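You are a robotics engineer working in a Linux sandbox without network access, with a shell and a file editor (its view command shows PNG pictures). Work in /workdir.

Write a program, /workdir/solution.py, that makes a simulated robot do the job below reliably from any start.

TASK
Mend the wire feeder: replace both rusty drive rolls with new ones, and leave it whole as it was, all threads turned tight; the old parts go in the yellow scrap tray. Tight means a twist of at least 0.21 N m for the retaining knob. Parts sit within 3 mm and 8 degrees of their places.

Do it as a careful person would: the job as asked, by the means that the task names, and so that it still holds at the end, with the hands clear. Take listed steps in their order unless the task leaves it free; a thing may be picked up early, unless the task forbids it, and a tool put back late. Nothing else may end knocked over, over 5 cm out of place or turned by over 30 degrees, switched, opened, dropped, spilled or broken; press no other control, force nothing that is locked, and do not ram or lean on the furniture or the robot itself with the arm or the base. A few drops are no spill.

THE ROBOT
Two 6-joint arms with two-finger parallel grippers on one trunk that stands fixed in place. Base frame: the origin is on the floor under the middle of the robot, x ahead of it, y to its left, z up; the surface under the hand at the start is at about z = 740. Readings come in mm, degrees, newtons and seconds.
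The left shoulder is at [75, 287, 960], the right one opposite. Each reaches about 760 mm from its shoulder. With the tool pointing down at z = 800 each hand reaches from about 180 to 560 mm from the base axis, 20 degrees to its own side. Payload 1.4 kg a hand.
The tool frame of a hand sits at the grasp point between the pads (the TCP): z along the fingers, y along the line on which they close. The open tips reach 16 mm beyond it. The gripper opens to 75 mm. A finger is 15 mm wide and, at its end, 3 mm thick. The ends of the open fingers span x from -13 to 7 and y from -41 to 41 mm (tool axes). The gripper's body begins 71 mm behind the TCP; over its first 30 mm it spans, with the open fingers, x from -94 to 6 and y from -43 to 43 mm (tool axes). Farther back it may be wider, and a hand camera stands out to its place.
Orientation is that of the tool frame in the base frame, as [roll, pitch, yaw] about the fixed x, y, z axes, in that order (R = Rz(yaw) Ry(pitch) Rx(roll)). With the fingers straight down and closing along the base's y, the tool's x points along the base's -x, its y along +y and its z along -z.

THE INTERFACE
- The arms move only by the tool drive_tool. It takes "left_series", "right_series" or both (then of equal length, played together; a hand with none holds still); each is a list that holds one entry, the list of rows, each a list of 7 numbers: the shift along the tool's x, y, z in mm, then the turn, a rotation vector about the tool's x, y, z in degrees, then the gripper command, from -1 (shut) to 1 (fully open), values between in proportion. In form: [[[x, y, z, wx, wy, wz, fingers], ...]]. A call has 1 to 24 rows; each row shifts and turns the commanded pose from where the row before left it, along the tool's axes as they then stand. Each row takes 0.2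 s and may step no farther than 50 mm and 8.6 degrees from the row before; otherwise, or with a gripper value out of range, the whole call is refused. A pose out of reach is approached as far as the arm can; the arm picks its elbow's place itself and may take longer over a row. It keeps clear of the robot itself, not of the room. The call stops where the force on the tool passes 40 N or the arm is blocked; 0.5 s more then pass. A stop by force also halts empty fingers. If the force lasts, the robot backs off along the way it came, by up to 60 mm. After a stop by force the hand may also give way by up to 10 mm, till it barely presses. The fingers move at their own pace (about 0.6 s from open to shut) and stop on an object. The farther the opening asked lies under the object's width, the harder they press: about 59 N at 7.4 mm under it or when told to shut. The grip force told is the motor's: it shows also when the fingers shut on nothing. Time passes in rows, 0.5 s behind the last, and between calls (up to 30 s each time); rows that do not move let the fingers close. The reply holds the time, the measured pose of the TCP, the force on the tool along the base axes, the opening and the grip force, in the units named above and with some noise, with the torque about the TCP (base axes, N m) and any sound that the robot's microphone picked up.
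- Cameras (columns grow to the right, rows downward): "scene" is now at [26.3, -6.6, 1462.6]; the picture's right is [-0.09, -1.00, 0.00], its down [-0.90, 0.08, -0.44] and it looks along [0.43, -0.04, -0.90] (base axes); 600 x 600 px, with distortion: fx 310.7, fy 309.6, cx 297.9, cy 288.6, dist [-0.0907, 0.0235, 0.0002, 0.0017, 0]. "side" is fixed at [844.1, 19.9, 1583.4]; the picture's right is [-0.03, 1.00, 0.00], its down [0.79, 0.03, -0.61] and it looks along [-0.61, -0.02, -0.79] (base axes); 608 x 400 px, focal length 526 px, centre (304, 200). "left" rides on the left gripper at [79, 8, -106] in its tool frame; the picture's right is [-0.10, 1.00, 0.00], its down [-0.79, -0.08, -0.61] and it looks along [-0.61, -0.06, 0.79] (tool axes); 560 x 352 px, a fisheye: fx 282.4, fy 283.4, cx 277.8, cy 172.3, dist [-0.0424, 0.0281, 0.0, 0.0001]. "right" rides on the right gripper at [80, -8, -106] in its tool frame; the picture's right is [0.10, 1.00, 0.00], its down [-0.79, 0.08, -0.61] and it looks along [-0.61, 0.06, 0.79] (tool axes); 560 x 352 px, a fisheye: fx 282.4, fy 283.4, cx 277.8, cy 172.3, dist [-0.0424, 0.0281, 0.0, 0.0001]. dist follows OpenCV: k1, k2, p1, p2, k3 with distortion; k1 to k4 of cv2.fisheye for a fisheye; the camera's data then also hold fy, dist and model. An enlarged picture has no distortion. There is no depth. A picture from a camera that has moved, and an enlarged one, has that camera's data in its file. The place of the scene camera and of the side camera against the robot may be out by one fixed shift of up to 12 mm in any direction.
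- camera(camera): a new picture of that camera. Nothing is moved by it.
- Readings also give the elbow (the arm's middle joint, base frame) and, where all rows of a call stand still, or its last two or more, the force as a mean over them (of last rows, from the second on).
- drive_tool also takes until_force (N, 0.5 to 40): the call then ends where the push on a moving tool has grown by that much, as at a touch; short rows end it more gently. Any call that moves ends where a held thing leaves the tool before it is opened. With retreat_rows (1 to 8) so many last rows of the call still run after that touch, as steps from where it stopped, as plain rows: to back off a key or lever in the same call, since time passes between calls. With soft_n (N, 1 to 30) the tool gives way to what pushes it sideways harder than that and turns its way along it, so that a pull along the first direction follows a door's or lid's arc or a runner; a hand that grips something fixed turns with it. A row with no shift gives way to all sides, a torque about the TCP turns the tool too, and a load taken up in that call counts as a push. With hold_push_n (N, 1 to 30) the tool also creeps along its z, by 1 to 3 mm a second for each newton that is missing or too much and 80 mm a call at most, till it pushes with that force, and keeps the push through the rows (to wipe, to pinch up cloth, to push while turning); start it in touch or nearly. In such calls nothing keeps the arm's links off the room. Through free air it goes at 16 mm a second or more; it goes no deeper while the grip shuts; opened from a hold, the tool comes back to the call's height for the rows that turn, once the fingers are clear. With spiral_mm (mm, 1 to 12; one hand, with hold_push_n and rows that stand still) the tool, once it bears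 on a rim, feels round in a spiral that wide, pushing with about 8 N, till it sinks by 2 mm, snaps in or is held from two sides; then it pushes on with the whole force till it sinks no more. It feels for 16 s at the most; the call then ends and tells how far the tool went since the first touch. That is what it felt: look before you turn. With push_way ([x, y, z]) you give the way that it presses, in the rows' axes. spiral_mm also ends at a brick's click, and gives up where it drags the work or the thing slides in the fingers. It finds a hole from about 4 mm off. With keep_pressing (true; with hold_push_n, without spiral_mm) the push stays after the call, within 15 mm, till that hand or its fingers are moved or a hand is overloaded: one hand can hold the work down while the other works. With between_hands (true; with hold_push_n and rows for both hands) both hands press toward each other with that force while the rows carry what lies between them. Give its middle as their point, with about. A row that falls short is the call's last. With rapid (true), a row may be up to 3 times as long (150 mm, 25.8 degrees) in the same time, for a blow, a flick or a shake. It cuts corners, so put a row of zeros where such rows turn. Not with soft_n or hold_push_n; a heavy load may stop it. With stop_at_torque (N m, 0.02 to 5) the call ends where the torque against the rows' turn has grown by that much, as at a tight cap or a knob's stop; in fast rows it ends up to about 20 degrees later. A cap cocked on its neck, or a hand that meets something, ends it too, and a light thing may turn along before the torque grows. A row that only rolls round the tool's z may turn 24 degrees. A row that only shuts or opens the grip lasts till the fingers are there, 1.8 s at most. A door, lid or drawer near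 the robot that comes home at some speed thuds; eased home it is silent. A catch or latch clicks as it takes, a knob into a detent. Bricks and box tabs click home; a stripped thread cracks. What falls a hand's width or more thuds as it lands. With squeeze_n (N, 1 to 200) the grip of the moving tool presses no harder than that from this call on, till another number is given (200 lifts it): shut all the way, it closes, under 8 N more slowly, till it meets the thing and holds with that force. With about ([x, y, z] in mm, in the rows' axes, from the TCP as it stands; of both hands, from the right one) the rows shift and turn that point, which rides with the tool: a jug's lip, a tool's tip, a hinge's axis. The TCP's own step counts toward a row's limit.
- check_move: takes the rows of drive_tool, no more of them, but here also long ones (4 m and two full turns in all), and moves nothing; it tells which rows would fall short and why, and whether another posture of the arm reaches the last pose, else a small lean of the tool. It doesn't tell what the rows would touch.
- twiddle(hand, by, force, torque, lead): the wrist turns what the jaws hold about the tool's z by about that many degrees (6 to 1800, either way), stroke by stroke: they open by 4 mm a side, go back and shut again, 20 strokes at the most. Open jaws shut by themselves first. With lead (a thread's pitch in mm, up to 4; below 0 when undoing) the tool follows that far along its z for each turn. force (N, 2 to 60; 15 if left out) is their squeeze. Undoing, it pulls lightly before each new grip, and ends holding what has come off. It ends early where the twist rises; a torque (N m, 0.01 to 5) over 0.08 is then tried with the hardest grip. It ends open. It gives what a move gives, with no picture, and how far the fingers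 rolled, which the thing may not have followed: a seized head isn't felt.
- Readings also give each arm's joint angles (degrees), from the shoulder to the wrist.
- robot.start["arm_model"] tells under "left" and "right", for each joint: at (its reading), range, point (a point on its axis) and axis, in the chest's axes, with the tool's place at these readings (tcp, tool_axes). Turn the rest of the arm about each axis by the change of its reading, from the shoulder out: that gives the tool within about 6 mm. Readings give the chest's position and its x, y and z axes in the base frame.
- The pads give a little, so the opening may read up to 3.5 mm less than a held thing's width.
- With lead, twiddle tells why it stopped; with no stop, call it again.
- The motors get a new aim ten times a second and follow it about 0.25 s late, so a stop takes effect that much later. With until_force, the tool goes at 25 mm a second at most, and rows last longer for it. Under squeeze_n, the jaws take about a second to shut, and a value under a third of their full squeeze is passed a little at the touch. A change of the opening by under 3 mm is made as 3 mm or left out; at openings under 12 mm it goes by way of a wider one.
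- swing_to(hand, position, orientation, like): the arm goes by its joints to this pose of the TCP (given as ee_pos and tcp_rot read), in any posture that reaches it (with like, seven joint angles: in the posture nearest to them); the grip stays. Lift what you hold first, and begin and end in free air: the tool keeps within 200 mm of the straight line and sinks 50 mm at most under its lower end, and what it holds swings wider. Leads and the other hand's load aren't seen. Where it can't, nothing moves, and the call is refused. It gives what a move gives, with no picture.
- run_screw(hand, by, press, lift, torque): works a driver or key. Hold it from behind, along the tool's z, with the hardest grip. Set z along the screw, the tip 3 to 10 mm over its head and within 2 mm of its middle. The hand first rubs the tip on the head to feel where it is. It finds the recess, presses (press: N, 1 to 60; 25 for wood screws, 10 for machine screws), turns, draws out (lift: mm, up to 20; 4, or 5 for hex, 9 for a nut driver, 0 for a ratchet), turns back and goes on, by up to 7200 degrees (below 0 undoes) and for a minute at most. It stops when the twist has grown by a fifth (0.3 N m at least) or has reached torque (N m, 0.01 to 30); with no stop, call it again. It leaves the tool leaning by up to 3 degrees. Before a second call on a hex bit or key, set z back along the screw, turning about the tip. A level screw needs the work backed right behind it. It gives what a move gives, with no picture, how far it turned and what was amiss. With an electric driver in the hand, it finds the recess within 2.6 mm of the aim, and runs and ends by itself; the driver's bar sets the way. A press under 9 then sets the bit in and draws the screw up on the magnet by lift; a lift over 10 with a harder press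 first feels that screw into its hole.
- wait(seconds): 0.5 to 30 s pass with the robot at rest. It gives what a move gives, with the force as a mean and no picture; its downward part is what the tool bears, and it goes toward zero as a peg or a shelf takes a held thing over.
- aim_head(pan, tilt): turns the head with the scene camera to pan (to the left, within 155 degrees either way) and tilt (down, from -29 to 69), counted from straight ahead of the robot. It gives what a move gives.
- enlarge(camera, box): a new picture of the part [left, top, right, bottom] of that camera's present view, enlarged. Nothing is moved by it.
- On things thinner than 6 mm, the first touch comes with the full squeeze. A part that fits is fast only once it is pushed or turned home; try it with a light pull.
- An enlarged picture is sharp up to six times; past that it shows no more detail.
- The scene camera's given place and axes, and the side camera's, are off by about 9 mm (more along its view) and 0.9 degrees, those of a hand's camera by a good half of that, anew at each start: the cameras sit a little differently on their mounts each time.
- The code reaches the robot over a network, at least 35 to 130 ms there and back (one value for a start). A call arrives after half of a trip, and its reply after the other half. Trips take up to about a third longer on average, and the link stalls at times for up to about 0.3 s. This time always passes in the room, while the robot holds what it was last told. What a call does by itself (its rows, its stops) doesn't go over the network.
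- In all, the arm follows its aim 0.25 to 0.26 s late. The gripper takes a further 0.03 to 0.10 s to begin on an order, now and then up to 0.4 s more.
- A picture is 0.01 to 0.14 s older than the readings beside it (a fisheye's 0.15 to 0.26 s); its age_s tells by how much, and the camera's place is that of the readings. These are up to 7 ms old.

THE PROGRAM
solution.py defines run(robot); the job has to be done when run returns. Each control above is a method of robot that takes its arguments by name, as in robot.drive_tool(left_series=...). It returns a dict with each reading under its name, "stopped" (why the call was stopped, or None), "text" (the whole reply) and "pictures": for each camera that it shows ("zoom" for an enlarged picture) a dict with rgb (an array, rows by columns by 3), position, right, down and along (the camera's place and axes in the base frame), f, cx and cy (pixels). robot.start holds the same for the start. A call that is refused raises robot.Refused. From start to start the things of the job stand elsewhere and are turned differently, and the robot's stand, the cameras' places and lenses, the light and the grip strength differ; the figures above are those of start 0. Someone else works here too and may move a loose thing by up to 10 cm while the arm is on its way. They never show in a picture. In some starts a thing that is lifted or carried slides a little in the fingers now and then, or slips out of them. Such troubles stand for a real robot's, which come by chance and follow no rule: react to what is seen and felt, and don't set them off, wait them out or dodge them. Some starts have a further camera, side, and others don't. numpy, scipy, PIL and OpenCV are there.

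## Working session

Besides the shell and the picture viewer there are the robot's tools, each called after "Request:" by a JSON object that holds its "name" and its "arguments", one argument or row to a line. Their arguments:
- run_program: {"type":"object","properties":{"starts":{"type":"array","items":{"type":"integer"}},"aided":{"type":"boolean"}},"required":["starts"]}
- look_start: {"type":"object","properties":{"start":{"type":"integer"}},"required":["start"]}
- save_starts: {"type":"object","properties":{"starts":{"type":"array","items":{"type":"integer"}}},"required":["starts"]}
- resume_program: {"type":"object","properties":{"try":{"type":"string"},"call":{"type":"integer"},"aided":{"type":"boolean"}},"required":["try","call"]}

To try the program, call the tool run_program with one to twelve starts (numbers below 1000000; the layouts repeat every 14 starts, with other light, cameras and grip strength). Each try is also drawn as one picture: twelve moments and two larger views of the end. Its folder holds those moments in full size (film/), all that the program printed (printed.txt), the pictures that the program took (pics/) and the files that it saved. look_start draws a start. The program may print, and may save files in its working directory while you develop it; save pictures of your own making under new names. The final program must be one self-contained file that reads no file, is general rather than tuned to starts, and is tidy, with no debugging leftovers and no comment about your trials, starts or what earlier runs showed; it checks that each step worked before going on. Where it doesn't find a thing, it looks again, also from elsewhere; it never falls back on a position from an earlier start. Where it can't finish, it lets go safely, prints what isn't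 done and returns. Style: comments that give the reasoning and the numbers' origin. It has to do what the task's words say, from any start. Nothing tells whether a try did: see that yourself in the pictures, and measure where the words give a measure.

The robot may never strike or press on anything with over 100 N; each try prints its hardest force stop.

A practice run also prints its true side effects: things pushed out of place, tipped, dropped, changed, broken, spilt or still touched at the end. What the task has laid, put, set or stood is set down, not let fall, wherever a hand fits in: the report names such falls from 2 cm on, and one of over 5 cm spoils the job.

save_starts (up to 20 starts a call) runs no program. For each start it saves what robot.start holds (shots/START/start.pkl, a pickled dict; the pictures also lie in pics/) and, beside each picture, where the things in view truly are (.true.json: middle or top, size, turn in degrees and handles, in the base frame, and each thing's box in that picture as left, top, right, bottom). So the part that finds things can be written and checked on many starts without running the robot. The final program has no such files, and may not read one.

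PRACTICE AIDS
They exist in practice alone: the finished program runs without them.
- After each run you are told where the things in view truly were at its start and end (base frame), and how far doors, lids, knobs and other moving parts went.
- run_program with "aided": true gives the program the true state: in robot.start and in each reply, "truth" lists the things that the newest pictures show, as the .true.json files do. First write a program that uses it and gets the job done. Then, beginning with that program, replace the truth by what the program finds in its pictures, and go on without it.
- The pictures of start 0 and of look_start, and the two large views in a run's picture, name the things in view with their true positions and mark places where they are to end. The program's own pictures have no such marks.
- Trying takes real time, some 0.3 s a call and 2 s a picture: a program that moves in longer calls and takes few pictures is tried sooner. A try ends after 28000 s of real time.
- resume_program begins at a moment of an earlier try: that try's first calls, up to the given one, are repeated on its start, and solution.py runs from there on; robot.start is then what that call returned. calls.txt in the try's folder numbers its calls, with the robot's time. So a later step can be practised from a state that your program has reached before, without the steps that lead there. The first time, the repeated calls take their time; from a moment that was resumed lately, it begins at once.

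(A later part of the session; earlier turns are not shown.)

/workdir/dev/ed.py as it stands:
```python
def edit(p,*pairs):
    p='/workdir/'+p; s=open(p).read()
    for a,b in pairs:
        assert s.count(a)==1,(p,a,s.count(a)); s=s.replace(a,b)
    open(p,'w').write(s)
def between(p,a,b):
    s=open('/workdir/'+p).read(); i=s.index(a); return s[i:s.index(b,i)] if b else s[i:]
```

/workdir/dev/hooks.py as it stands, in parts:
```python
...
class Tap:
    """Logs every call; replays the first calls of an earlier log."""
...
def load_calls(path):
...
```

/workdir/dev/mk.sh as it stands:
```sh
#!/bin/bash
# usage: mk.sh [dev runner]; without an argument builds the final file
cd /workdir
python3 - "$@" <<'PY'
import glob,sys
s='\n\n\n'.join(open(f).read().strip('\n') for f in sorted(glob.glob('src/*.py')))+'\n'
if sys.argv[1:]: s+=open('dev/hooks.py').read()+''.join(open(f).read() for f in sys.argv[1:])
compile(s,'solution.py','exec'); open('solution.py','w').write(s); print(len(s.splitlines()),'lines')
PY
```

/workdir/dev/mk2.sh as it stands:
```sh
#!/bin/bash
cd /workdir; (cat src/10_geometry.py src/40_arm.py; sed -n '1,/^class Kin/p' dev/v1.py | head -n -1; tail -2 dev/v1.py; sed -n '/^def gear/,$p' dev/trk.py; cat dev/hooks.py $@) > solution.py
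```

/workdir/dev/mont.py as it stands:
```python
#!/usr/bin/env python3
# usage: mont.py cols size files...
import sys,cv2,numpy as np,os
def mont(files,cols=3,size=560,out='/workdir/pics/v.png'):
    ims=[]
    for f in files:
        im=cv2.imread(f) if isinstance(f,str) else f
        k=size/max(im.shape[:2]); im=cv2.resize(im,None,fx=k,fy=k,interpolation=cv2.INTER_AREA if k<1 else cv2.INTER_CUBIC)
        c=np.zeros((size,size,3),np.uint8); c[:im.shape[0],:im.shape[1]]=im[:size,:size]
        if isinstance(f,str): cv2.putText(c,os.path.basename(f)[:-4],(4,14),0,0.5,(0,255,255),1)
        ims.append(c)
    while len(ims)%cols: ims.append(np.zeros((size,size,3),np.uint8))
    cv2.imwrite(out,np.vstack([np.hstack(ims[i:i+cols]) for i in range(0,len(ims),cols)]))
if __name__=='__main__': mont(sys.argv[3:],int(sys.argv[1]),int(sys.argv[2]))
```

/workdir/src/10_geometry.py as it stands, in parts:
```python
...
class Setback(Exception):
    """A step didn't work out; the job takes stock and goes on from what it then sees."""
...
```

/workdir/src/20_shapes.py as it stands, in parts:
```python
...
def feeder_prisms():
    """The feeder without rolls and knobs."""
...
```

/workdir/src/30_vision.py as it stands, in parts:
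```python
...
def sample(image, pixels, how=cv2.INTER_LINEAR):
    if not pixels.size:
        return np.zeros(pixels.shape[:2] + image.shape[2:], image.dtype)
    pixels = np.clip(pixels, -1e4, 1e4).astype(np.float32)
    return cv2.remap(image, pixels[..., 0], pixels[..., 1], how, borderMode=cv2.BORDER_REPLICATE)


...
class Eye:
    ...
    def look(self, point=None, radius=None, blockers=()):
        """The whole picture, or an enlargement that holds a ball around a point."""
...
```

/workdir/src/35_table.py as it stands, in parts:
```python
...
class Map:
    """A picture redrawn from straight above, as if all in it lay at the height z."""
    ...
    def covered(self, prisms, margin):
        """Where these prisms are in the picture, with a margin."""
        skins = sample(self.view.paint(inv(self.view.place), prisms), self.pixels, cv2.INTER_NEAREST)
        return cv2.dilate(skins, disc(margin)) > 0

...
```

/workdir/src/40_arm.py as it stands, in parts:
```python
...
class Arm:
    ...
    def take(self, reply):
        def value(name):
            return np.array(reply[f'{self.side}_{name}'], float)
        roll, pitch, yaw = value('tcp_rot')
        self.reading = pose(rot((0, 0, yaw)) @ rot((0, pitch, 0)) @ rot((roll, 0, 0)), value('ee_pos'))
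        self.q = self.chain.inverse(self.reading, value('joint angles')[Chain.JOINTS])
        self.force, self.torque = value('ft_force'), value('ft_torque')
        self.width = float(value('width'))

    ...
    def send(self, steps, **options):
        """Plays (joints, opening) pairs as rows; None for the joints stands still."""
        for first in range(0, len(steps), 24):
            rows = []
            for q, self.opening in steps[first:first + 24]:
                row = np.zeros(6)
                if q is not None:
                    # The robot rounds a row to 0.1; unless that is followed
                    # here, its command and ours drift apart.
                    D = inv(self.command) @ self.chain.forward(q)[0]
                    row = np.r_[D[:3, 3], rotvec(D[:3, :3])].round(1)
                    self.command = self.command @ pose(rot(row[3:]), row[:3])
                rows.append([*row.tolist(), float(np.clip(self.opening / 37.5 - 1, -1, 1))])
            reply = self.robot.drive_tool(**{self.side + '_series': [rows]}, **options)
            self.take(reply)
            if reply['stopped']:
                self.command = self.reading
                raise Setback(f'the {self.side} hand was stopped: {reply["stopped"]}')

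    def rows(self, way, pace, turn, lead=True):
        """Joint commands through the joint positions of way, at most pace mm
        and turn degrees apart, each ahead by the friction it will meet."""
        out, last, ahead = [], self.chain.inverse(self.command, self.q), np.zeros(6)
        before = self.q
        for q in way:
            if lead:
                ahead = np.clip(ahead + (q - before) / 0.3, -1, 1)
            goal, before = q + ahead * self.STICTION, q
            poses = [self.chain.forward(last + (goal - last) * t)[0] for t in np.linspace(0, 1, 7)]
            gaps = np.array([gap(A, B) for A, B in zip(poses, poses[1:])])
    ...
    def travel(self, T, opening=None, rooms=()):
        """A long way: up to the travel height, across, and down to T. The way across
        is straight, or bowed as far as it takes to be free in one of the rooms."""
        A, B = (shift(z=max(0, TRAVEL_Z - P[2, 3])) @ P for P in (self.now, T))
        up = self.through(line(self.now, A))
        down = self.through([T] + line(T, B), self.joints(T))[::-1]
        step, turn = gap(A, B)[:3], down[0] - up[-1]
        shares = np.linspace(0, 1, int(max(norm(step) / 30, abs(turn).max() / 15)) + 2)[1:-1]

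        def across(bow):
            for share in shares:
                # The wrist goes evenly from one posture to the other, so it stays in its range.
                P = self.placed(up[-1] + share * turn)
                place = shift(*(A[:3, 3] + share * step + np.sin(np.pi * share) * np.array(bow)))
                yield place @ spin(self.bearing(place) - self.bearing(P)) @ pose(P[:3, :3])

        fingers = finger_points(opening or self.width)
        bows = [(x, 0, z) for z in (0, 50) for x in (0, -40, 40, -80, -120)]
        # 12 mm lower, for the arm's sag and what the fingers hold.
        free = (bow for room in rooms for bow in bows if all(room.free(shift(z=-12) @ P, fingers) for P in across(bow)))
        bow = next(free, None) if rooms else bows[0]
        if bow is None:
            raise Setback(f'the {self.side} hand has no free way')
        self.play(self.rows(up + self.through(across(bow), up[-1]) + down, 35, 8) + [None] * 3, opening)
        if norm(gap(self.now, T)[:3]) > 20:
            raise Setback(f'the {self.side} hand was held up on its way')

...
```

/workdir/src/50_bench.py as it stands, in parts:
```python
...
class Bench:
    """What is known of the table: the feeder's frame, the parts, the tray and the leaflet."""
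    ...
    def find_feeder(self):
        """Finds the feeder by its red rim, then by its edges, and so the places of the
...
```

```bash
cd /workdir/dev && cat > t27.py <<'EOF'
from lib2 import *
C=load_calls('020_start48')
for i in range(273,280):
    n,kw,r=C[i]
    print(i,{k:v for k,v in kw.items() if 'series' not in k}); print(np.array(kw['left_series'][0]))
    print([l for l in r['text'].split('\n') if not l.startswith(('right_','left_','chest','head','time'))]); print(r.keys())
EOF
python3 t27.py
```

```text
273 {'rapid': True}
[[ 0.4   2.7   1.9   2.6   0.4  14.7  -0.49]]
["left joints allow a turn about the tool's z of: [40.0, -200.0]"]
dict_keys(['stopped', 'text', 'time', 'left_ee_pos', 'left_tcp_rot', 'left_ft_force', 'left_ft_torque', 'left_width', 'left_grasp_force', 'left_joint angles', 'left_elbow', 'right_ee_pos', 'right_tcp_rot', 'right_ft_force', 'right_ft_torque', 'right_width', 'right_grasp_force', 'right_joint angles', 'right_elbow', "left joints allow a turn about the tool's z of", 'chest position', 'chest axes', 'head pan, tilt', 'truth', 'pictures'])
274 {'rapid': True}
[[ 0.4   0.3  -1.8   2.5   0.1  14.8  -0.49]]
["left joints allow a turn about the tool's z of: [30.0, -210.0]"]
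dict_keys(['stopped', 'text', 'time', 'left_ee_pos', 'left_tcp_rot', 'left_ft_force', 'left_ft_torque', 'left_width', 'left_grasp_force', 'left_joint angles', 'left_elbow', 'right_ee_pos', 'right_tcp_rot', 'right_ft_force', 'right_ft_torque', 'right_width', 'right_grasp_force', 'right_joint angles', 'right_elbow', "left joints allow a turn about the tool's z of", 'chest position', 'chest axes', 'head pan, tilt', 'truth', 'pictures'])
275 {'rapid': True}
[[  0.     0.     0.     0.     0.     0.     0.04]
 [ -0.1   -1.3   -0.1   -4.4   -0.   -22.6    0.04]
 [ -0.3   -0.2   -2.3   -4.2   -0.4  -22.3    0.04]
 [ -0.6   -0.1   -1.2   -4.1   -0.3  -22.3    0.04]
 [ -1.2   -1.5   -0.4   -3.9   -0.3  -22.1    0.04]
 [  0.1   -1.5   -0.3   -4.     0.2  -22.2    0.04]
 [ -2.1   -2.     0.2   -3.8   -0.3  -22.2    0.04]
 [ -2.    -2.7    0.9   -3.9   -0.2  -22.2    0.04]
 [ -0.1   -0.6    3.4   -4.3   -0.1  -22.2    0.04]]
["left hand out of reach, approached as far as the arm can: row 1 (row 1: the arm can't take that pose from this posture; short by 0.0 mm and 3.0 degrees)", "left joints allow a turn about the tool's z of: [30.0, -210.0]"]
dict_keys(['stopped', 'text', 'time', 'left_ee_pos', 'left_tcp_rot', 'left_ft_force', 'left_ft_torque', 'left_width', 'left_grasp_force', 'left_joint angles', 'left_elbow', 'left hand out of reach, approached as far as the arm can', 'right_ee_pos', 'right_tcp_rot', 'right_ft_force', 'right_ft_torque', 'right_width', 'right_grasp_force', 'right_joint angles', 'right_elbow', "left joints allow a turn about the tool's z of", 'chest position', 'chest axes', 'head pan, tilt', 'truth', 'pictures'])
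276 {'rapid': True}
[[ 0.    0.    0.    0.    0.    0.   -0.49]
 [ 0.5   2.2   1.    1.2   0.    7.6  -0.49]]
["left joints allow a turn about the tool's z of: [20.0, -220.0]"]
dict_keys(['stopped', 'text', 'time', 'left_ee_pos', 'left_tcp_rot', 'left_ft_force', 'left_ft_torque', 'left_width', 'left_grasp_force', 'left_joint angles', 'left_elbow', 'right_ee_pos', 'right_tcp_rot', 'right_ft_force', 'right_ft_torque', 'right_width', 'right_grasp_force', 'right_joint angles', 'right_elbow', "left joints allow a turn about the tool's z of", 'chest position', 'chest axes', 'head pan, tilt', 'truth', 'pictures'])
277 {}
[[ 3.1   5.8  -1.    0.1   0.9   7.9  -0.49]
 [ 3.    5.3  -1.    0.3   0.9   8.   -0.49]
 [ 2.9   4.9  -0.9   0.4   0.9   7.9  -0.49]
 [ 2.7   4.4  -0.8   0.5   0.8   8.   -0.49]
 [ 2.4   4.   -0.8   0.6   0.7   7.9  -0.49]
 [ 2.2   3.7  -0.7   0.7   0.6   7.9  -0.49]
 [ 1.8   3.3  -0.6   0.7   0.6   8.   -0.49]
 [ 1.4   3.1  -0.4   0.9   0.4   7.9  -0.49]
 [ 1.    2.8  -0.4   0.8   0.3   8.   -0.49]
 [ 0.5   2.7  -0.3   1.    0.2   7.9  -0.49]
 [ 0.1   2.5  -0.2   0.9   0.1   7.9  -0.49]
 [-0.4   2.5  -0.    0.9  -0.1   8.   -0.49]
 [-0.9   2.6   0.    1.   -0.2   7.9  -0.49]
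 [-1.3   2.6   0.2   0.9  -0.3   7.9  -0.49]
 [-1.8   2.8   0.2   0.8  -0.4   8.   -0.49]
 [-2.2   3.    0.4   0.8  -0.5   7.9  -0.49]
 [-2.7   3.3   0.4   0.7  -0.6   7.9  -0.49]
 [-3.    3.6   0.5   0.6  -0.7   8.   -0.49]
 [-3.3   4.    0.6   0.5  -0.8   7.9  -0.49]
 [-3.5   4.4   0.6   0.4  -0.9   7.9  -0.49]
 [-3.8   4.8   0.6   0.3  -0.9   8.   -0.49]
 [-3.9   5.2   0.7   0.1  -0.9   7.9  -0.49]
 [ 0.    0.    0.    0.    0.    0.   -0.49]]
['left hand out of reach, approached as far as the arm can: row 4 (row 4: joint 6 at its end (1 is at the shoulder); short by 4.0 mm and 5.0 degrees)', "left joints allow a turn about the tool's z of: [0.0, -240.0]"]
dict_keys(['stopped', 'text', 'time', 'left_ee_pos', 'left_tcp_rot', 'left_ft_force', 'left_ft_torque', 'left_width', 'left_grasp_force', 'left_joint angles', 'left_elbow', 'left hand out of reach, approached as far as the arm can', 'right_ee_pos', 'right_tcp_rot', 'right_ft_force', 'right_ft_torque', 'right_width', 'right_grasp_force', 'right_joint angles', 'right_elbow', "left joints allow a turn about the tool's z of", 'chest position', 'chest axes', 'head pan, tilt', 'truth', 'pictures'])
278 {}
[[0.   0.   0.   0.   0.   0.   0.04]
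 [0.   0.   0.   0.   0.   0.   0.04]]
["left joints allow a turn about the tool's z of: [0.0, -240.0]"]
dict_keys(['stopped', 'text', 'time', 'left_ee_pos', 'left_tcp_rot', 'left_ft_force', 'left_mean force', 'left_ft_torque', 'left_width', 'left_grasp_force', 'left_joint angles', 'left_elbow', 'right_ee_pos', 'right_tcp_rot', 'right_ft_force', 'right_mean force', 'right_ft_torque', 'right_width', 'right_grasp_force', 'right_joint angles', 'right_elbow', "left joints allow a turn about the tool's z of", 'chest position', 'chest axes', 'head pan, tilt', 'truth', 'pictures'])
279 {}
[[ -1.9    4.   -11.4    0.3    0.5    7.1    0.04]
 [ -2.     3.9  -11.5    0.3    0.4    7.1    0.04]
 [ -1.6   -1.9   -8.6   -0.7   -0.5   -7.2    0.04]
 [ -2.2   -2.3   -8.7   -0.7   -0.6   -7.2    0.04]
 [  0.     0.     0.     0.     0.     0.     0.04]]
['left hand out of reach, approached as far as the arm can: row 1 (row 1: joint 6 at its end (1 is at the shoulder); short by 11.0 mm and 7.0 degrees)', "left joints allow a turn about the tool's z of: [0.0, -240.0]"]
dict_keys(['stopped', 'text', 'time', 'left_ee_pos', 'left_tcp_rot', 'left_ft_force', 'left_ft_torque', 'left_width', 'left_grasp_force', 'left_joint angles', 'left_elbow', 'left hand out of reach, approached as far as the arm can', 'right_ee_pos', 'right_tcp_rot', 'right_ft_force', 'right_ft_torque', 'right_width', 'right_grasp_force', 'right_joint angles', 'right_elbow', "left joints allow a turn about the tool's z of", 'chest position', 'chest axes', 'head pan, tilt', 'truth', 'pictures'])
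```

```bash
cd /workdir/dev && cat > t28.py <<'EOF'
import pickle,glob,collections
keys=collections.Counter()
for f in sorted(glob.glob('/workdir/runs/0[12]*/calls.pkl')):
    i=0;c=0
    with open(f,'rb') as h:
        while True:
            try: n,kw,r=pickle.load(h)
            except Exception: break
            for k in r:
                if not k.startswith(('left_','right_','chest','head')): keys[k]+=1
                if 'out of reach' in k and c<3: c+=1; print(f.split('/')[-2],i,{k:v for k,v in kw.items() if 'series' not in k},[len(v[0]) for k,v in kw.items() if 'series' in k],r[k])
            i+=1
for k,v in keys.items(): print(v,k)
EOF
python3 t28.py
```

```text
020_start48 275 {'rapid': True} [9] row 1 (row 1: the arm can't take that pose from this posture; short by 0.0 mm and 3.0 degrees)
020_start48 277 {} [23] row 4 (row 4: joint 6 at its end (1 is at the shoulder); short by 4.0 mm and 5.0 degrees)
020_start48 279 {} [5] row 1 (row 1: joint 6 at its end (1 is at the shoulder); short by 11.0 mm and 7.0 degrees)
5994 stopped
5994 text
4796 time
5994 truth
5994 pictures
32 arm_model
2885 left joints allow a turn about the tool's z of
1848 right joints allow a turn about the tool's z of
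145 taken
3 2.56 times; it has an f, cx and cy of its own
16 1.64 times; it has an f, cx and cy of its own
1 4.08 times; it has an f, cx and cy of its own
9 3.74 times; it has an f, cx and cy of its own
4 3.95 times; it has an f, cx and cy of its own
8 5.52 times; it has an f, cx and cy of its own
8 5.38 times; it has an f, cx and cy of its own
2 4.74 times; it has an f, cx and cy of its own
2 5.43 times; it has an f, cx and cy of its own
8 4.19 times; it has an f, cx and cy of its own
2 4.02 times; it has an f, cx and cy of its own
7 2.00 times; it has an f, cx and cy of its own
5 5.89 times; it has an f, cx and cy of its own
5 6.00 times; it has an f, cx and cy of its own
2 5.95 times; it has an f, cx and cy of its own
1 5.91 times; it has an f, cx and cy of its own
2 6.06 times; it has an f, cx and cy of its own
2 3.94 times; it has an f, cx and cy of its own
5 4.10 times; it has an f, cx and cy of its own
6 4.59 times; it has an f, cx and cy of its own
120 2.61 times; it has an f, cx and cy of its own
24 2.76 times; it has an f, cx and cy of its own
11 1.62 times; it has an f, cx and cy of its own
6 1.61 times; it has an f, cx and cy of its own
14 1.63 times; it has an f, cx and cy of its own
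5 4.58 times; it has an f, cx and cy of its own
6 1.59 times; it has an f, cx and cy of its own
1 4.55 times; it has an f, cx and cy of its own
4 1.65 times; it has an f, cx and cy of its own
3 4.57 times; it has an f, cx and cy of its own
6 1.66 times; it has an f, cx and cy of its own
4 4.56 times; it has an f, cx and cy of its own
5 4.79 times; it has an f, cx and cy of its own
4 5.83 times; it has an f, cx and cy of its own
13 6.08 times; it has an f, cx and cy of its own
36 1.70 times; it has an f, cx and cy of its own
16 1.78 times; it has an f, cx and cy of its own
10 4.91 times; it has an f, cx and cy of its own
31 1.69 times; it has an f, cx and cy of its own
5 5.32 times; it has an f, cx and cy of its own
5 1.54 times; it has an f, cx and cy of its own
1 1.14 times; it has an f, cx and cy of its own
2 3.93 times; it has an f, cx and cy of its own
10 stops so far
1 stopped in row 24 (right hand)
1 stopped in row 7 (right hand)
7 stopped in row 6 (right hand)
4 5.26 times; it has an f, cx and cy of its own
20 1.68 times; it has an f, cx and cy of its own
4 3.71 times; it has an f, cx and cy of its own
5 4.22 times; it has an f, cx and cy of its own
5 3.23 times; it has an f, cx and cy of its own
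25 1.73 times; it has an f, cx and cy of its own
4 4.11 times; it has an f, cx and cy of its own
18 1.76 times; it has an f, cx and cy of its own
3 3.16 times; it has an f, cx and cy of its own
24 1.71 times; it has an f, cx and cy of its own
14 1.75 times; it has an f, cx and cy of its own
29 1.72 times; it has an f, cx and cy of its own
11 3.47 times; it has an f, cx and cy of its own
1 4.29 times; it has an f, cx and cy of its own
5 6.14 times; it has an f, cx and cy of its own
4 6.22 times; it has an f, cx and cy of its own
3 5.25 times; it has an f, cx and cy of its own
3 4.80 times; it has an f, cx and cy of its own
2 5.16 times; it has an f, cx and cy of its own
23 1.77 times; it has an f, cx and cy of its own
1 4.65 times; it has an f, cx and cy of its own
1 4.34 times; it has an f, cx and cy of its own
1 4.36 times; it has an f, cx and cy of its own
3 4.44 times; it has an f, cx and cy of its own
1 3.14 times; it has an f, cx and cy of its own
4 4.40 times; it has an f, cx and cy of its own
2 3.18 times; it has an f, cx and cy of its own
1 4.05 times; it has an f, cx and cy of its own
1 3.55 times; it has an f, cx and cy of its own
10 1.67 times; it has an f, cx and cy of its own
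1 4.89 times; it has an f, cx and cy of its own
2 5.19 times; it has an f, cx and cy of its own
1 3.51 times; it has an f, cx and cy of its own
2 5.08 times; it has an f, cx and cy of its own
3 5.61 times; it has an f, cx and cy of its own
6 6.28 times; it has an f, cx and cy of its own
6 6.24 times; it has an f, cx and cy of its own
3 1.60 times; it has an f, cx and cy of its own
3 5.66 times; it has an f, cx and cy of its own
3 5.18 times; it has an f, cx and cy of its own
1 5.65 times; it has an f, cx and cy of its own
1 4.84 times; it has an f, cx and cy of its own
2 4.37 times; it has an f, cx and cy of its own
1 3.05 times; it has an f, cx and cy of its own
6 5.96 times; it has an f, cx and cy of its own
2 3.09 times; it has an f, cx and cy of its own
2 3.07 times; it has an f, cx and cy of its own
1 3.39 times; it has an f, cx and cy of its own
1 4.41 times; it has an f, cx and cy of its own
2 4.78 times; it has an f, cx and cy of its own
4 3.79 times; it has an f, cx and cy of its own
2 5.53 times; it has an f, cx and cy of its own
5 2.04 times; it has an f, cx and cy of its own
2 1.85 times; it has an f, cx and cy of its own
2 2.05 times; it has an f, cx and cy of its own
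2 2.19 times; it has an f, cx and cy of its own
3 2.36 times; it has an f, cx and cy of its own
4 2.08 times; it has an f, cx and cy of its own
4 2.07 times; it has an f, cx and cy of its own
4 2.32 times; it has an f, cx and cy of its own
3 2.09 times; it has an f, cx and cy of its own
4 2.45 times; it has an f, cx and cy of its own
6 2.12 times; it has an f, cx and cy of its own
2 2.18 times; it has an f, cx and cy of its own
1 1.46 times; it has an f, cx and cy of its own
2 2.23 times; it has an f, cx and cy of its own
6 2.26 times; it has an f, cx and cy of its own
1 2.02 times; it has an f, cx and cy of its own
4 2.14 times; it has an f, cx and cy of its own
3 1.83 times; it has an f, cx and cy of its own
1 2.34 times; it has an f, cx and cy of its own
1 2.47 times; it has an f, cx and cy of its own
2 1.90 times; it has an f, cx and cy of its own
3 2.43 times; it has an f, cx and cy of its own
2 2.13 times; it has an f, cx and cy of its own
3 1.58 times; it has an f, cx and cy of its own
4 2.06 times; it has an f, cx and cy of its own
1 2.59 times; it has an f, cx and cy of its own
1 1.98 times; it has an f, cx and cy of its own
1 2.30 times; it has an f, cx and cy of its own
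4 2.25 times; it has an f, cx and cy of its own
1 4.98 times; it has an f, cx and cy of its own
5 6.13 times; it has an f, cx and cy of its own
5 2.17 times; it has an f, cx and cy of its own
1 1.48 times; it has an f, cx and cy of its own
2 2.38 times; it has an f, cx and cy of its own
2 2.37 times; it has an f, cx and cy of its own
2 2.33 times; it has an f, cx and cy of its own
2 2.41 times; it has an f, cx and cy of its own
1 2.11 times; it has an f, cx and cy of its own
1 2.20 times; it has an f, cx and cy of its own
5 2.10 times; it has an f, cx and cy of its own
3 2.22 times; it has an f, cx and cy of its own
1 1.87 times; it has an f, cx and cy of its own
3 2.46 times; it has an f, cx and cy of its own
3 2.40 times; it has an f, cx and cy of its own
1 2.29 times; it has an f, cx and cy of its own
1 2.03 times; it has an f, cx and cy of its own
6 1.79 times; it has an f, cx and cy of its own
2 2.28 times; it has an f, cx and cy of its own
1 1.84 times; it has an f, cx and cy of its own
1 1.56 times; it has an f, cx and cy of its own
2 4.45 times; it has an f, cx and cy of its own
2 6.19 times; it has an f, cx and cy of its own
4 2.15 times; it has an f, cx and cy of its own
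1 1.94 times; it has an f, cx and cy of its own
3 1.80 times; it has an f, cx and cy of its own
2 1.49 times; it has an f, cx and cy of its own
3 2.48 times; it has an f, cx and cy of its own
2 1.57 times; it has an f, cx and cy of its own
1 1.93 times; it has an f, cx and cy of its own
1 2.50 times; it has an f, cx and cy of its own
3 2.27 times; it has an f, cx and cy of its own
1 2.24 times; it has an f, cx and cy of its own
3 1.88 times; it has an f, cx and cy of its own
1 2.58 times; it has an f, cx and cy of its own
2 4.35 times; it has an f, cx and cy of its own
1 6.11 times; it has an f, cx and cy of its own
1 6.29 times; it has an f, cx and cy of its own
1 1.95 times; it has an f, cx and cy of its own
3 1.82 times; it has an f, cx and cy of its own
1 1.50 times; it has an f, cx and cy of its own
2 2.44 times; it has an f, cx and cy of its own
2 2.21 times; it has an f, cx and cy of its own
1 2.31 times; it has an f, cx and cy of its own
1 2.39 times; it has an f, cx and cy of its own
1 1.99 times; it has an f, cx and cy of its own
1 2.52 times; it has an f, cx and cy of its own
1 3.60 times; it has an f, cx and cy of its own
4 5.24 times; it has an f, cx and cy of its own
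1 3.54 times; it has an f, cx and cy of its own
1 4.70 times; it has an f, cx and cy of its own
10 1.74 times; it has an f, cx and cy of its own
2 5.12 times; it has an f, cx and cy of its own
1 5.37 times; it has an f, cx and cy of its own
2 5.10 times; it has an f, cx and cy of its own
1 4.72 times; it has an f, cx and cy of its own
1 4.28 times; it has an f, cx and cy of its own
1 4.33 times; it has an f, cx and cy of its own
2 3.35 times; it has an f, cx and cy of its own
1 4.31 times; it has an f, cx and cy of its own
1 4.63 times; it has an f, cx and cy of its own
6 6.21 times; it has an f, cx and cy of its own
4 6.16 times; it has an f, cx and cy of its own
3 3.63 times; it has an f, cx and cy of its own
1 5.15 times; it has an f, cx and cy of its own
3 5.29 times; it has an f, cx and cy of its own
1 5.03 times; it has an f, cx and cy of its own
2 5.99 times; it has an f, cx and cy of its own
3 1.81 times; it has an f, cx and cy of its own
1 5.40 times; it has an f, cx and cy of its own
4 4.99 times; it has an f, cx and cy of its own
1 5.36 times; it has an f, cx and cy of its own
2 4.38 times; it has an f, cx and cy of its own
2 4.39 times; it has an f, cx and cy of its own
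1 4.27 times; it has an f, cx and cy of its own
1 3.29 times; it has an f, cx and cy of its own
3 6.25 times; it has an f, cx and cy of its own
6 6.20 times; it has an f, cx and cy of its own
2 3.24 times; it has an f, cx and cy of its own
1 3.70 times; it has an f, cx and cy of its own
1 5.42 times; it has an f, cx and cy of its own
1 3.66 times; it has an f, cx and cy of its own
1 5.35 times; it has an f, cx and cy of its own
1 5.28 times; it has an f, cx and cy of its own
1 4.81 times; it has an f, cx and cy of its own
1 4.86 times; it has an f, cx and cy of its own
3 4.52 times; it has an f, cx and cy of its own
2 4.48 times; it has an f, cx and cy of its own
1 4.07 times; it has an f, cx and cy of its own
3 4.03 times; it has an f, cx and cy of its own
1 3.17 times; it has an f, cx and cy of its own
2 3.53 times; it has an f, cx and cy of its own
1 4.76 times; it has an f, cx and cy of its own
1 5.20 times; it has an f, cx and cy of its own
3 4.82 times; it has an f, cx and cy of its own
1 5.27 times; it has an f, cx and cy of its own
1 6.27 times; it has an f, cx and cy of its own
1 5.84 times; it has an f, cx and cy of its own
1 1.97 times; it has an f, cx and cy of its own
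6 4.96 times; it has an f, cx and cy of its own
2 4.49 times; it has an f, cx and cy of its own
1 4.94 times; it has an f, cx and cy of its own
1 4.15 times; it has an f, cx and cy of its own
1 3.80 times; it has an f, cx and cy of its own
2 4.18 times; it has an f, cx and cy of its own
1 3.84 times; it has an f, cx and cy of its own
3 2.97 times; it has an f, cx and cy of its own
1 3.77 times; it has an f, cx and cy of its own
2 4.20 times; it has an f, cx and cy of its own
1 3.34 times; it has an f, cx and cy of its own
14 left hand out of reach, approached as far as the arm can
1 5.01 times; it has an f, cx and cy of its own
1 5.62 times; it has an f, cx and cy of its own
2 4.30 times; it has an f, cx and cy of its own
3 3.27 times; it has an f, cx and cy of its own
3 4.17 times; it has an f, cx and cy of its own
1 stopped in row 5 (left hand)
1 3.25 times; it has an f, cx and cy of its own
1 4.21 times; it has an f, cx and cy of its own
2 5.04 times; it has an f, cx and cy of its own
1 5.23 times; it has an f, cx and cy of its own
1 4.92 times; it has an f, cx and cy of its own
1 4.68 times; it has an f, cx and cy of its own
1 3.97 times; it has an f, cx and cy of its own
1 2.98 times; it has an f, cx and cy of its own
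1 4.25 times; it has an f, cx and cy of its own
1 3.37 times; it has an f, cx and cy of its own
1 3.48 times; it has an f, cx and cy of its own
1 4.69 times; it has an f, cx and cy of its own
1 5.90 times; it has an f, cx and cy of its own
1 5.98 times; it has an f, cx and cy of its own
1 4.32 times; it has an f, cx and cy of its own
1 3.98 times; it has an f, cx and cy of its own
1 3.99 times; it has an f, cx and cy of its own
1 3.65 times; it has an f, cx and cy of its own
1 6.26 times; it has an f, cx and cy of its own
3 4.42 times; it has an f, cx and cy of its own
1 4.73 times; it has an f, cx and cy of its own
1 5.68 times; it has an f, cx and cy of its own
1 3.81 times; it has an f, cx and cy of its own
1 5.86 times; it has an f, cx and cy of its own
```

```bash
cd /workdir && cat > dev/x.py <<'EOF'
def run(robot):
    global TAP
    TAP=R=Tap(robot)
    C=load_calls('020_start48')
    def extra(r): return [l[:230] for l in r['text'].split('\n') if not l.startswith(('right_','left_','chest','head','time','left joints'))]
    def rd(r): return r['left_ee_pos'],r['left_tcp_rot'],r['left_width'],r['left_joint angles']
    print('start',rd(R.start))
    r=R.drive_tool(**C[275][1]); print('275',rd(r),extra(r))
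    r=R.check_move(left_series=[[[0,0,0,0,0,0,.04]]]); print('check',r['text'][:500])
    r=R.drive_tool(left_series=[[[0,0,0,0,0,0,.04]]*3]); print('still',rd(r),extra(r))
    try:
        r=R.swing_to(hand='left',position=r['left_ee_pos'],orientation=r['left_tcp_rot'],like=r['left_joint angles']); print('swing',rd(r),extra(r),r['time'])
    except Exception as e: print('refused',e)
    r=R.drive_tool(left_series=[[[0,0,-10,0,0,0,.04]]*6+[[0,0,0,0,0,0,.04]]*3]); print('up',rd(r),extra(r))
    # run the last joint into its end, and come back by the same rows
    r=R.drive_tool(left_series=[[[0,0,0,0,0,8,.04]]*10+[[0,0,0,0,0,0,.04]]*3]); print('end',rd(r),extra(r))
    r=R.drive_tool(left_series=[[[0,0,0,0,0,-8,.04]]*5+[[0,0,0,0,0,0,.04]]*3]); print('back40',rd(r),extra(r))
    r=R.drive_tool(left_series=[[[0,0,0,0,0,8,.04]]*10+[[0,0,0,0,0,0,.04]]*3]); print('end',rd(r),extra(r))
    try:
        r=R.swing_to(hand='left',position=r['left_ee_pos'],orientation=r['left_tcp_rot'],like=r['left_joint angles']); print('swing',rd(r),extra(r),r['time'])
    except Exception as e: print('refused',e)
    r=R.drive_tool(left_series=[[[0,0,0,0,0,-8,.04]]*5+[[0,0,0,0,0,0,.04]]*3]); print('back40',rd(r),extra(r))
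EOF
dev/mk.sh dev/x.py
```

```text
1632 lines
```

Request:
{"name": "resume_program", "arguments": {
  "try": "020_start48",
  "call": 274,
  "aided": true
}}

```text
start 48: the program ran to its end; ended at 467 s after 10 calls; force stops 0; side effects: none; picture: runs/021_start48/film.png
truly, at the start (base frame, mm): drive roll middle [323.0, 57.0, 746.0], turned 125.0 degrees; drive roll middle [548.0, 437.0, 746.0], turned 79.0 degrees; retaining knob middle [445.0, 134.0, 835.0], turned -90.0 degrees; retaining knob middle [445.0, 66.0, 835.0], turned -90.0 degrees; rusty drive roll middle [445.0, 134.0, 817.0], turned -90.0 degrees; rusty drive roll middle [445.0, 66.0, 817.0], turned -90.0 degrees; feeder scrap top [397.0, -158.0, 744.0], turned -103.0 degrees; yellow scrap tray middle [397.0, -158.0, 755.0], turned -103.0 degrees; wire feeder leaflet middle [695.0, 190.0, 873.0], turned -89.0 degrees
truly, at the end (base frame, mm): drive roll middle [445.0, 66.0, 817.0], turned 151.0 degrees; drive roll middle [445.0, 134.0, 817.0], turned 30.0 degrees; retaining knob middle [445.0, 134.0, 835.0], turned -87.0 degrees; retaining knob middle [411.0, 28.0, 810.0], turned -135.0 degrees; rusty drive roll middle [408.0, -127.0, 750.0], turned -135.0 degrees; rusty drive roll middle [394.0, -187.0, 750.0], turned -135.0 degrees; feeder scrap top [397.0, -158.0, 744.0], turned -103.0 degrees; wire feeder leaflet middle [695.0, 190.0, 873.0], turned -89.0 degrees; yellow scrap tray middle [397.0, -158.0, 755.0], turned -103.0 degrees
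start ([444.2, 139.1, 848.7], [178.2, 10.9, 71.4], 26.5, [24.4, 34.7, 0.0, 88.2, 54.2, 79.3, -83.7])
275 ([444.4, 127.0, 850.0], [-176.9, 9.4, -110.2], 38.6, [22.1, 34.6, 0.0, 88.3, 54.4, 99.5, 91.4]) []
check every row is in reach
still ([444.3, 127.1, 850.0], [-177.0, 9.4, -110.2], 38.6, [22.1, 34.5, 0.0, 88.3, 54.4, 99.4, 91.3]) []
swing ([443.9, 126.6, 850.3], [-177.0, 9.3, -110.3], 38.6, [22.1, 34.5, 0.0, 88.3, 54.5, 99.4, 91.3]) [] 453.7
up ([435.9, 121.5, 901.5], [-178.1, 9.3, -110.5], 38.6, [23.1, 31.6, 0.0, 80.8, 66.1, 99.4, 92.3]) []
end ([438.1, 119.6, 911.3], [171.5, 4.7, 169.7], 38.6, [27.5, 43.0, 0.0, 60.8, 74.3, 99.5, 17.3]) []
back40 ([437.6, 116.9, 904.2], [175.6, 8.5, -151.5], 38.6, [24.8, 39.2, 0.0, 68.1, 71.1, 99.5, 53.5]) []
end ([439.4, 119.3, 910.8], [170.3, -1.8, 130.3], 38.6, [31.2, 43.5, 0.0, 61.2, 73.9, 99.7, -18.7]) []
swing ([439.5, 119.7, 910.9], [170.3, -1.8, 130.4], 38.6, [31.2, 43.5, 0.0, 61.2, 73.9, 99.7, -18.7]) [] 465.3
back40 ([439.9, 117.6, 910.4], [171.3, 4.8, 169.1], 38.6, [27.7, 43.7, 0.0, 59.9, 74.4, 99.7, 17.1]) []
```

```bash
cd /workdir && cat > dev/x.py <<'EOF'
def run(robot):
    global TAP
    TAP=R=Tap(robot)
    C=load_calls('020_start48')
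    def extra(r): return [l[:230] for l in r['text'].split('\n') if not l.startswith(('right_','left_','chest','head','time','left joints'))]
    def rd(r): return r['left_ee_pos'],r['left_tcp_rot'],r['left_ft_torque'][2],r['left_joint angles'][-1]
    def D(tag,rows,**k):
        r=R.drive_tool(left_series=[rows],**k); print(tag,rd(r),extra(r)); return r
    def S(r):
        try:
            r=R.swing_to(hand='left',position=r['left_ee_pos'],orientation=r['left_tcp_rot'],like=r['left_joint angles']); print('swing',rd(r),extra(r),r['time'])
        except Exception as e: print('refused',e)
    g=-.49; Z=[0,0,0,0,0,0]
    D('more',[[0,0,0,.9,0,5,g]],rapid=True)
    D('zero plain',[Z+[g]]*2)
    D('zero rapid',[Z+[g]]*2,rapid=True)
    r=D('zero rapid',[Z+[g]]*2,rapid=True)
    S(r)
    g=.04
    D('open',[Z+[g]]*2)
    D('up',[[0,0,-10,0,0,0,g]]*6+[Z+[g]]*3)
    D('end',[[0,0,0,0,0,8,g]]*10+[Z+[g]]*3)
    D('still',[Z+[g]]*3)
    D('back40',[[0,0,0,0,0,-8,g]]*5+[Z+[g]]*3)
    r=D('end',[[0,0,0,0,0,8,g]]*10+[Z+[g]]*3)
    S(r)
    D('back40',[[0,0,0,0,0,-8,g]]*5+[Z+[g]]*3)
EOF
dev/mk.sh dev/x.py
```

```text
1637 lines
```

Request:
{"name": "resume_program", "arguments": {
  "try": "020_start48",
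  "call": 274,
  "aided": true
}}

```text
start 48: the program ran to its end; ended at 466 s after 13 calls; force stops 0; side effects: none; picture: runs/022_start48/film.png
truly, at the start (base frame, mm): drive roll middle [323.0, 57.0, 746.0], turned 125.0 degrees; drive roll middle [548.0, 437.0, 746.0], turned 79.0 degrees; retaining knob middle [445.0, 134.0, 835.0], turned -90.0 degrees; retaining knob middle [445.0, 66.0, 835.0], turned -90.0 degrees; rusty drive roll middle [445.0, 134.0, 817.0], turned -90.0 degrees; rusty drive roll middle [445.0, 66.0, 817.0], turned -90.0 degrees; feeder scrap top [397.0, -158.0, 744.0], turned -103.0 degrees; yellow scrap tray middle [397.0, -158.0, 755.0], turned -103.0 degrees; wire feeder leaflet middle [695.0, 190.0, 873.0], turned -89.0 degrees
truly, at the end (base frame, mm): drive roll middle [445.0, 66.0, 817.0], turned 151.0 degrees; drive roll middle [445.0, 134.0, 817.0], turned 30.0 degrees; retaining knob middle [445.0, 134.0, 835.0], turned -91.0 degrees; retaining knob middle [411.0, 28.0, 810.0], turned -135.0 degrees; rusty drive roll middle [408.0, -127.0, 750.0], turned -135.0 degrees; rusty drive roll middle [394.0, -187.0, 750.0], turned -135.0 degrees; feeder scrap top [397.0, -158.0, 744.0], turned -103.0 degrees; wire feeder leaflet middle [695.0, 190.0, 873.0], turned -89.0 degrees; yellow scrap tray middle [397.0, -158.0, 755.0], turned -103.0 degrees
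more ([444.7, 139.2, 848.6], [178.1, 10.7, 67.1], 0.45, -88.1) []
zero plain ([444.7, 139.2, 848.5], [178.1, 10.7, 67.0], 0.43, -88.2) []
zero rapid ([444.7, 139.2, 848.5], [178.1, 10.7, 66.9], 0.42, -88.3) []
zero rapid ([444.6, 139.0, 848.6], [178.1, 10.7, 66.8], 0.39, -88.4) []
swing ([444.9, 139.3, 848.6], [178.1, 10.6, 67.1], 0.09, -88.2) [] 453.6
open ([445.1, 139.5, 848.7], [178.0, 10.7, 67.1], 0.0, -88.2) []
up ([444.5, 149.9, 899.1], [179.2, 10.6, 67.1], 0.0, -89.7) []
end ([445.9, 146.7, 903.0], [173.8, 8.7, 39.3], -0.03, -117.3) ['left hand out of reach, approached as far as the arm can: row 4 (row 4: joint 6 at its end (1 is at the shoulder); short by 2.0 mm and 5.0 degrees)']
still ([445.9, 146.7, 903.0], [173.8, 8.7, 39.3], -0.04, -117.3) []
back40 ([446.7, 148.3, 910.1], [179.8, 10.8, 79.3], 0.01, -77.4) []
end ([445.2, 146.7, 903.3], [174.1, 8.7, 39.4], 0.01, -117.2) ['left hand out of reach, approached as far as the arm can: row 6 (row 6: joint 6 at its end (1 is at the shoulder); short by 1.0 mm and 8.0 degrees)']
swing ([444.5, 146.9, 902.5], [174.3, 8.8, 39.4], -0.02, -117.2) [] 464.3
back40 ([445.3, 146.9, 905.7], [-179.3, 10.5, 79.4], -0.01, -77.1) []
```

```bash
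cd /workdir && python3 - <<'EOF'
import sys; sys.path.insert(0,'dev')
from ed import *
edit('src/40_arm.py',
("""            if reply['stopped']:
                self.command = self.reading
                raise Setback(f'the {self.side} hand was stopped: {reply["stopped"]}')
""","""            if reply['stopped']:
                self.command = self.reading
                raise Setback(f'the {self.side} hand was stopped: {reply["stopped"]}')
            if 'out of reach' in reply['text']:
                self.give_up('fell short of a row')

    def give_up(self, why):
        \"\"\"Rows are steps from the robot's command, which isn't known once some have
        been left out. A swing to where the tool already is makes it known again.\"\"\"
        self.command = self.reading
        with suppress(self.robot.Refused):
            self.take(self.robot.swing_to(hand=self.side, **self.told))
        raise Setback(f'the {self.side} hand {why}')
"""),
("""        self.force, self.torque = value""","""        self.told = {key: value(name).tolist() for key, name in (
            ('position', 'ee_pos'), ('orientation', 'tcp_rot'), ('like', 'joint angles'))}
        self.force, self.torque = value"""),
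("""            raise Setback(f'the {self.side} hand was held up on its way')""","""            self.give_up('was held up on its way')"""))
EOF
cd dev && cat > t29.py <<'EOF'
from lib2 import *
C=load_calls('020_start44')
i=[k for k,c in enumerate(C) if c[0]=='camera'][0]
class R1:
    start=C[0][2]; aim_head=lambda **k:0; camera=lambda **k:C[i][2]; enlarge=lambda **k:C[i+1][2]
B=Bench(R1); B.find_feeder(); v=B.head.look()
top=Map(v,10)
rgb=sample(v.rgb,top.pixels)
cov=top.covered(feeder_prisms(),0)
m=np.dstack([top.odd&~top.brown,top.bulk,cov]).astype(np.uint8)*255
im=np.hstack([rgb[::-1,::-1][:,150:550,::-1],m[::-1,::-1][:,150:550]])
im=cv2.resize(im,None,fx=1.6,fy=1.6)
raw=cv2.resize(v.rgb[100:350,150:450,::-1],None,fx=2.5,fy=2.5,interpolation=cv2.INTER_CUBIC)
out=np.zeros((im.shape[0],im.shape[1]+raw.shape[1],3),np.uint8); out[:,:im.shape[1]]=im; out[:raw.shape[0],im.shape[1]:]=raw
cv2.imwrite('../pics/v.png',out)
EOF
python3 t29.py
```

```text
(no output)
```

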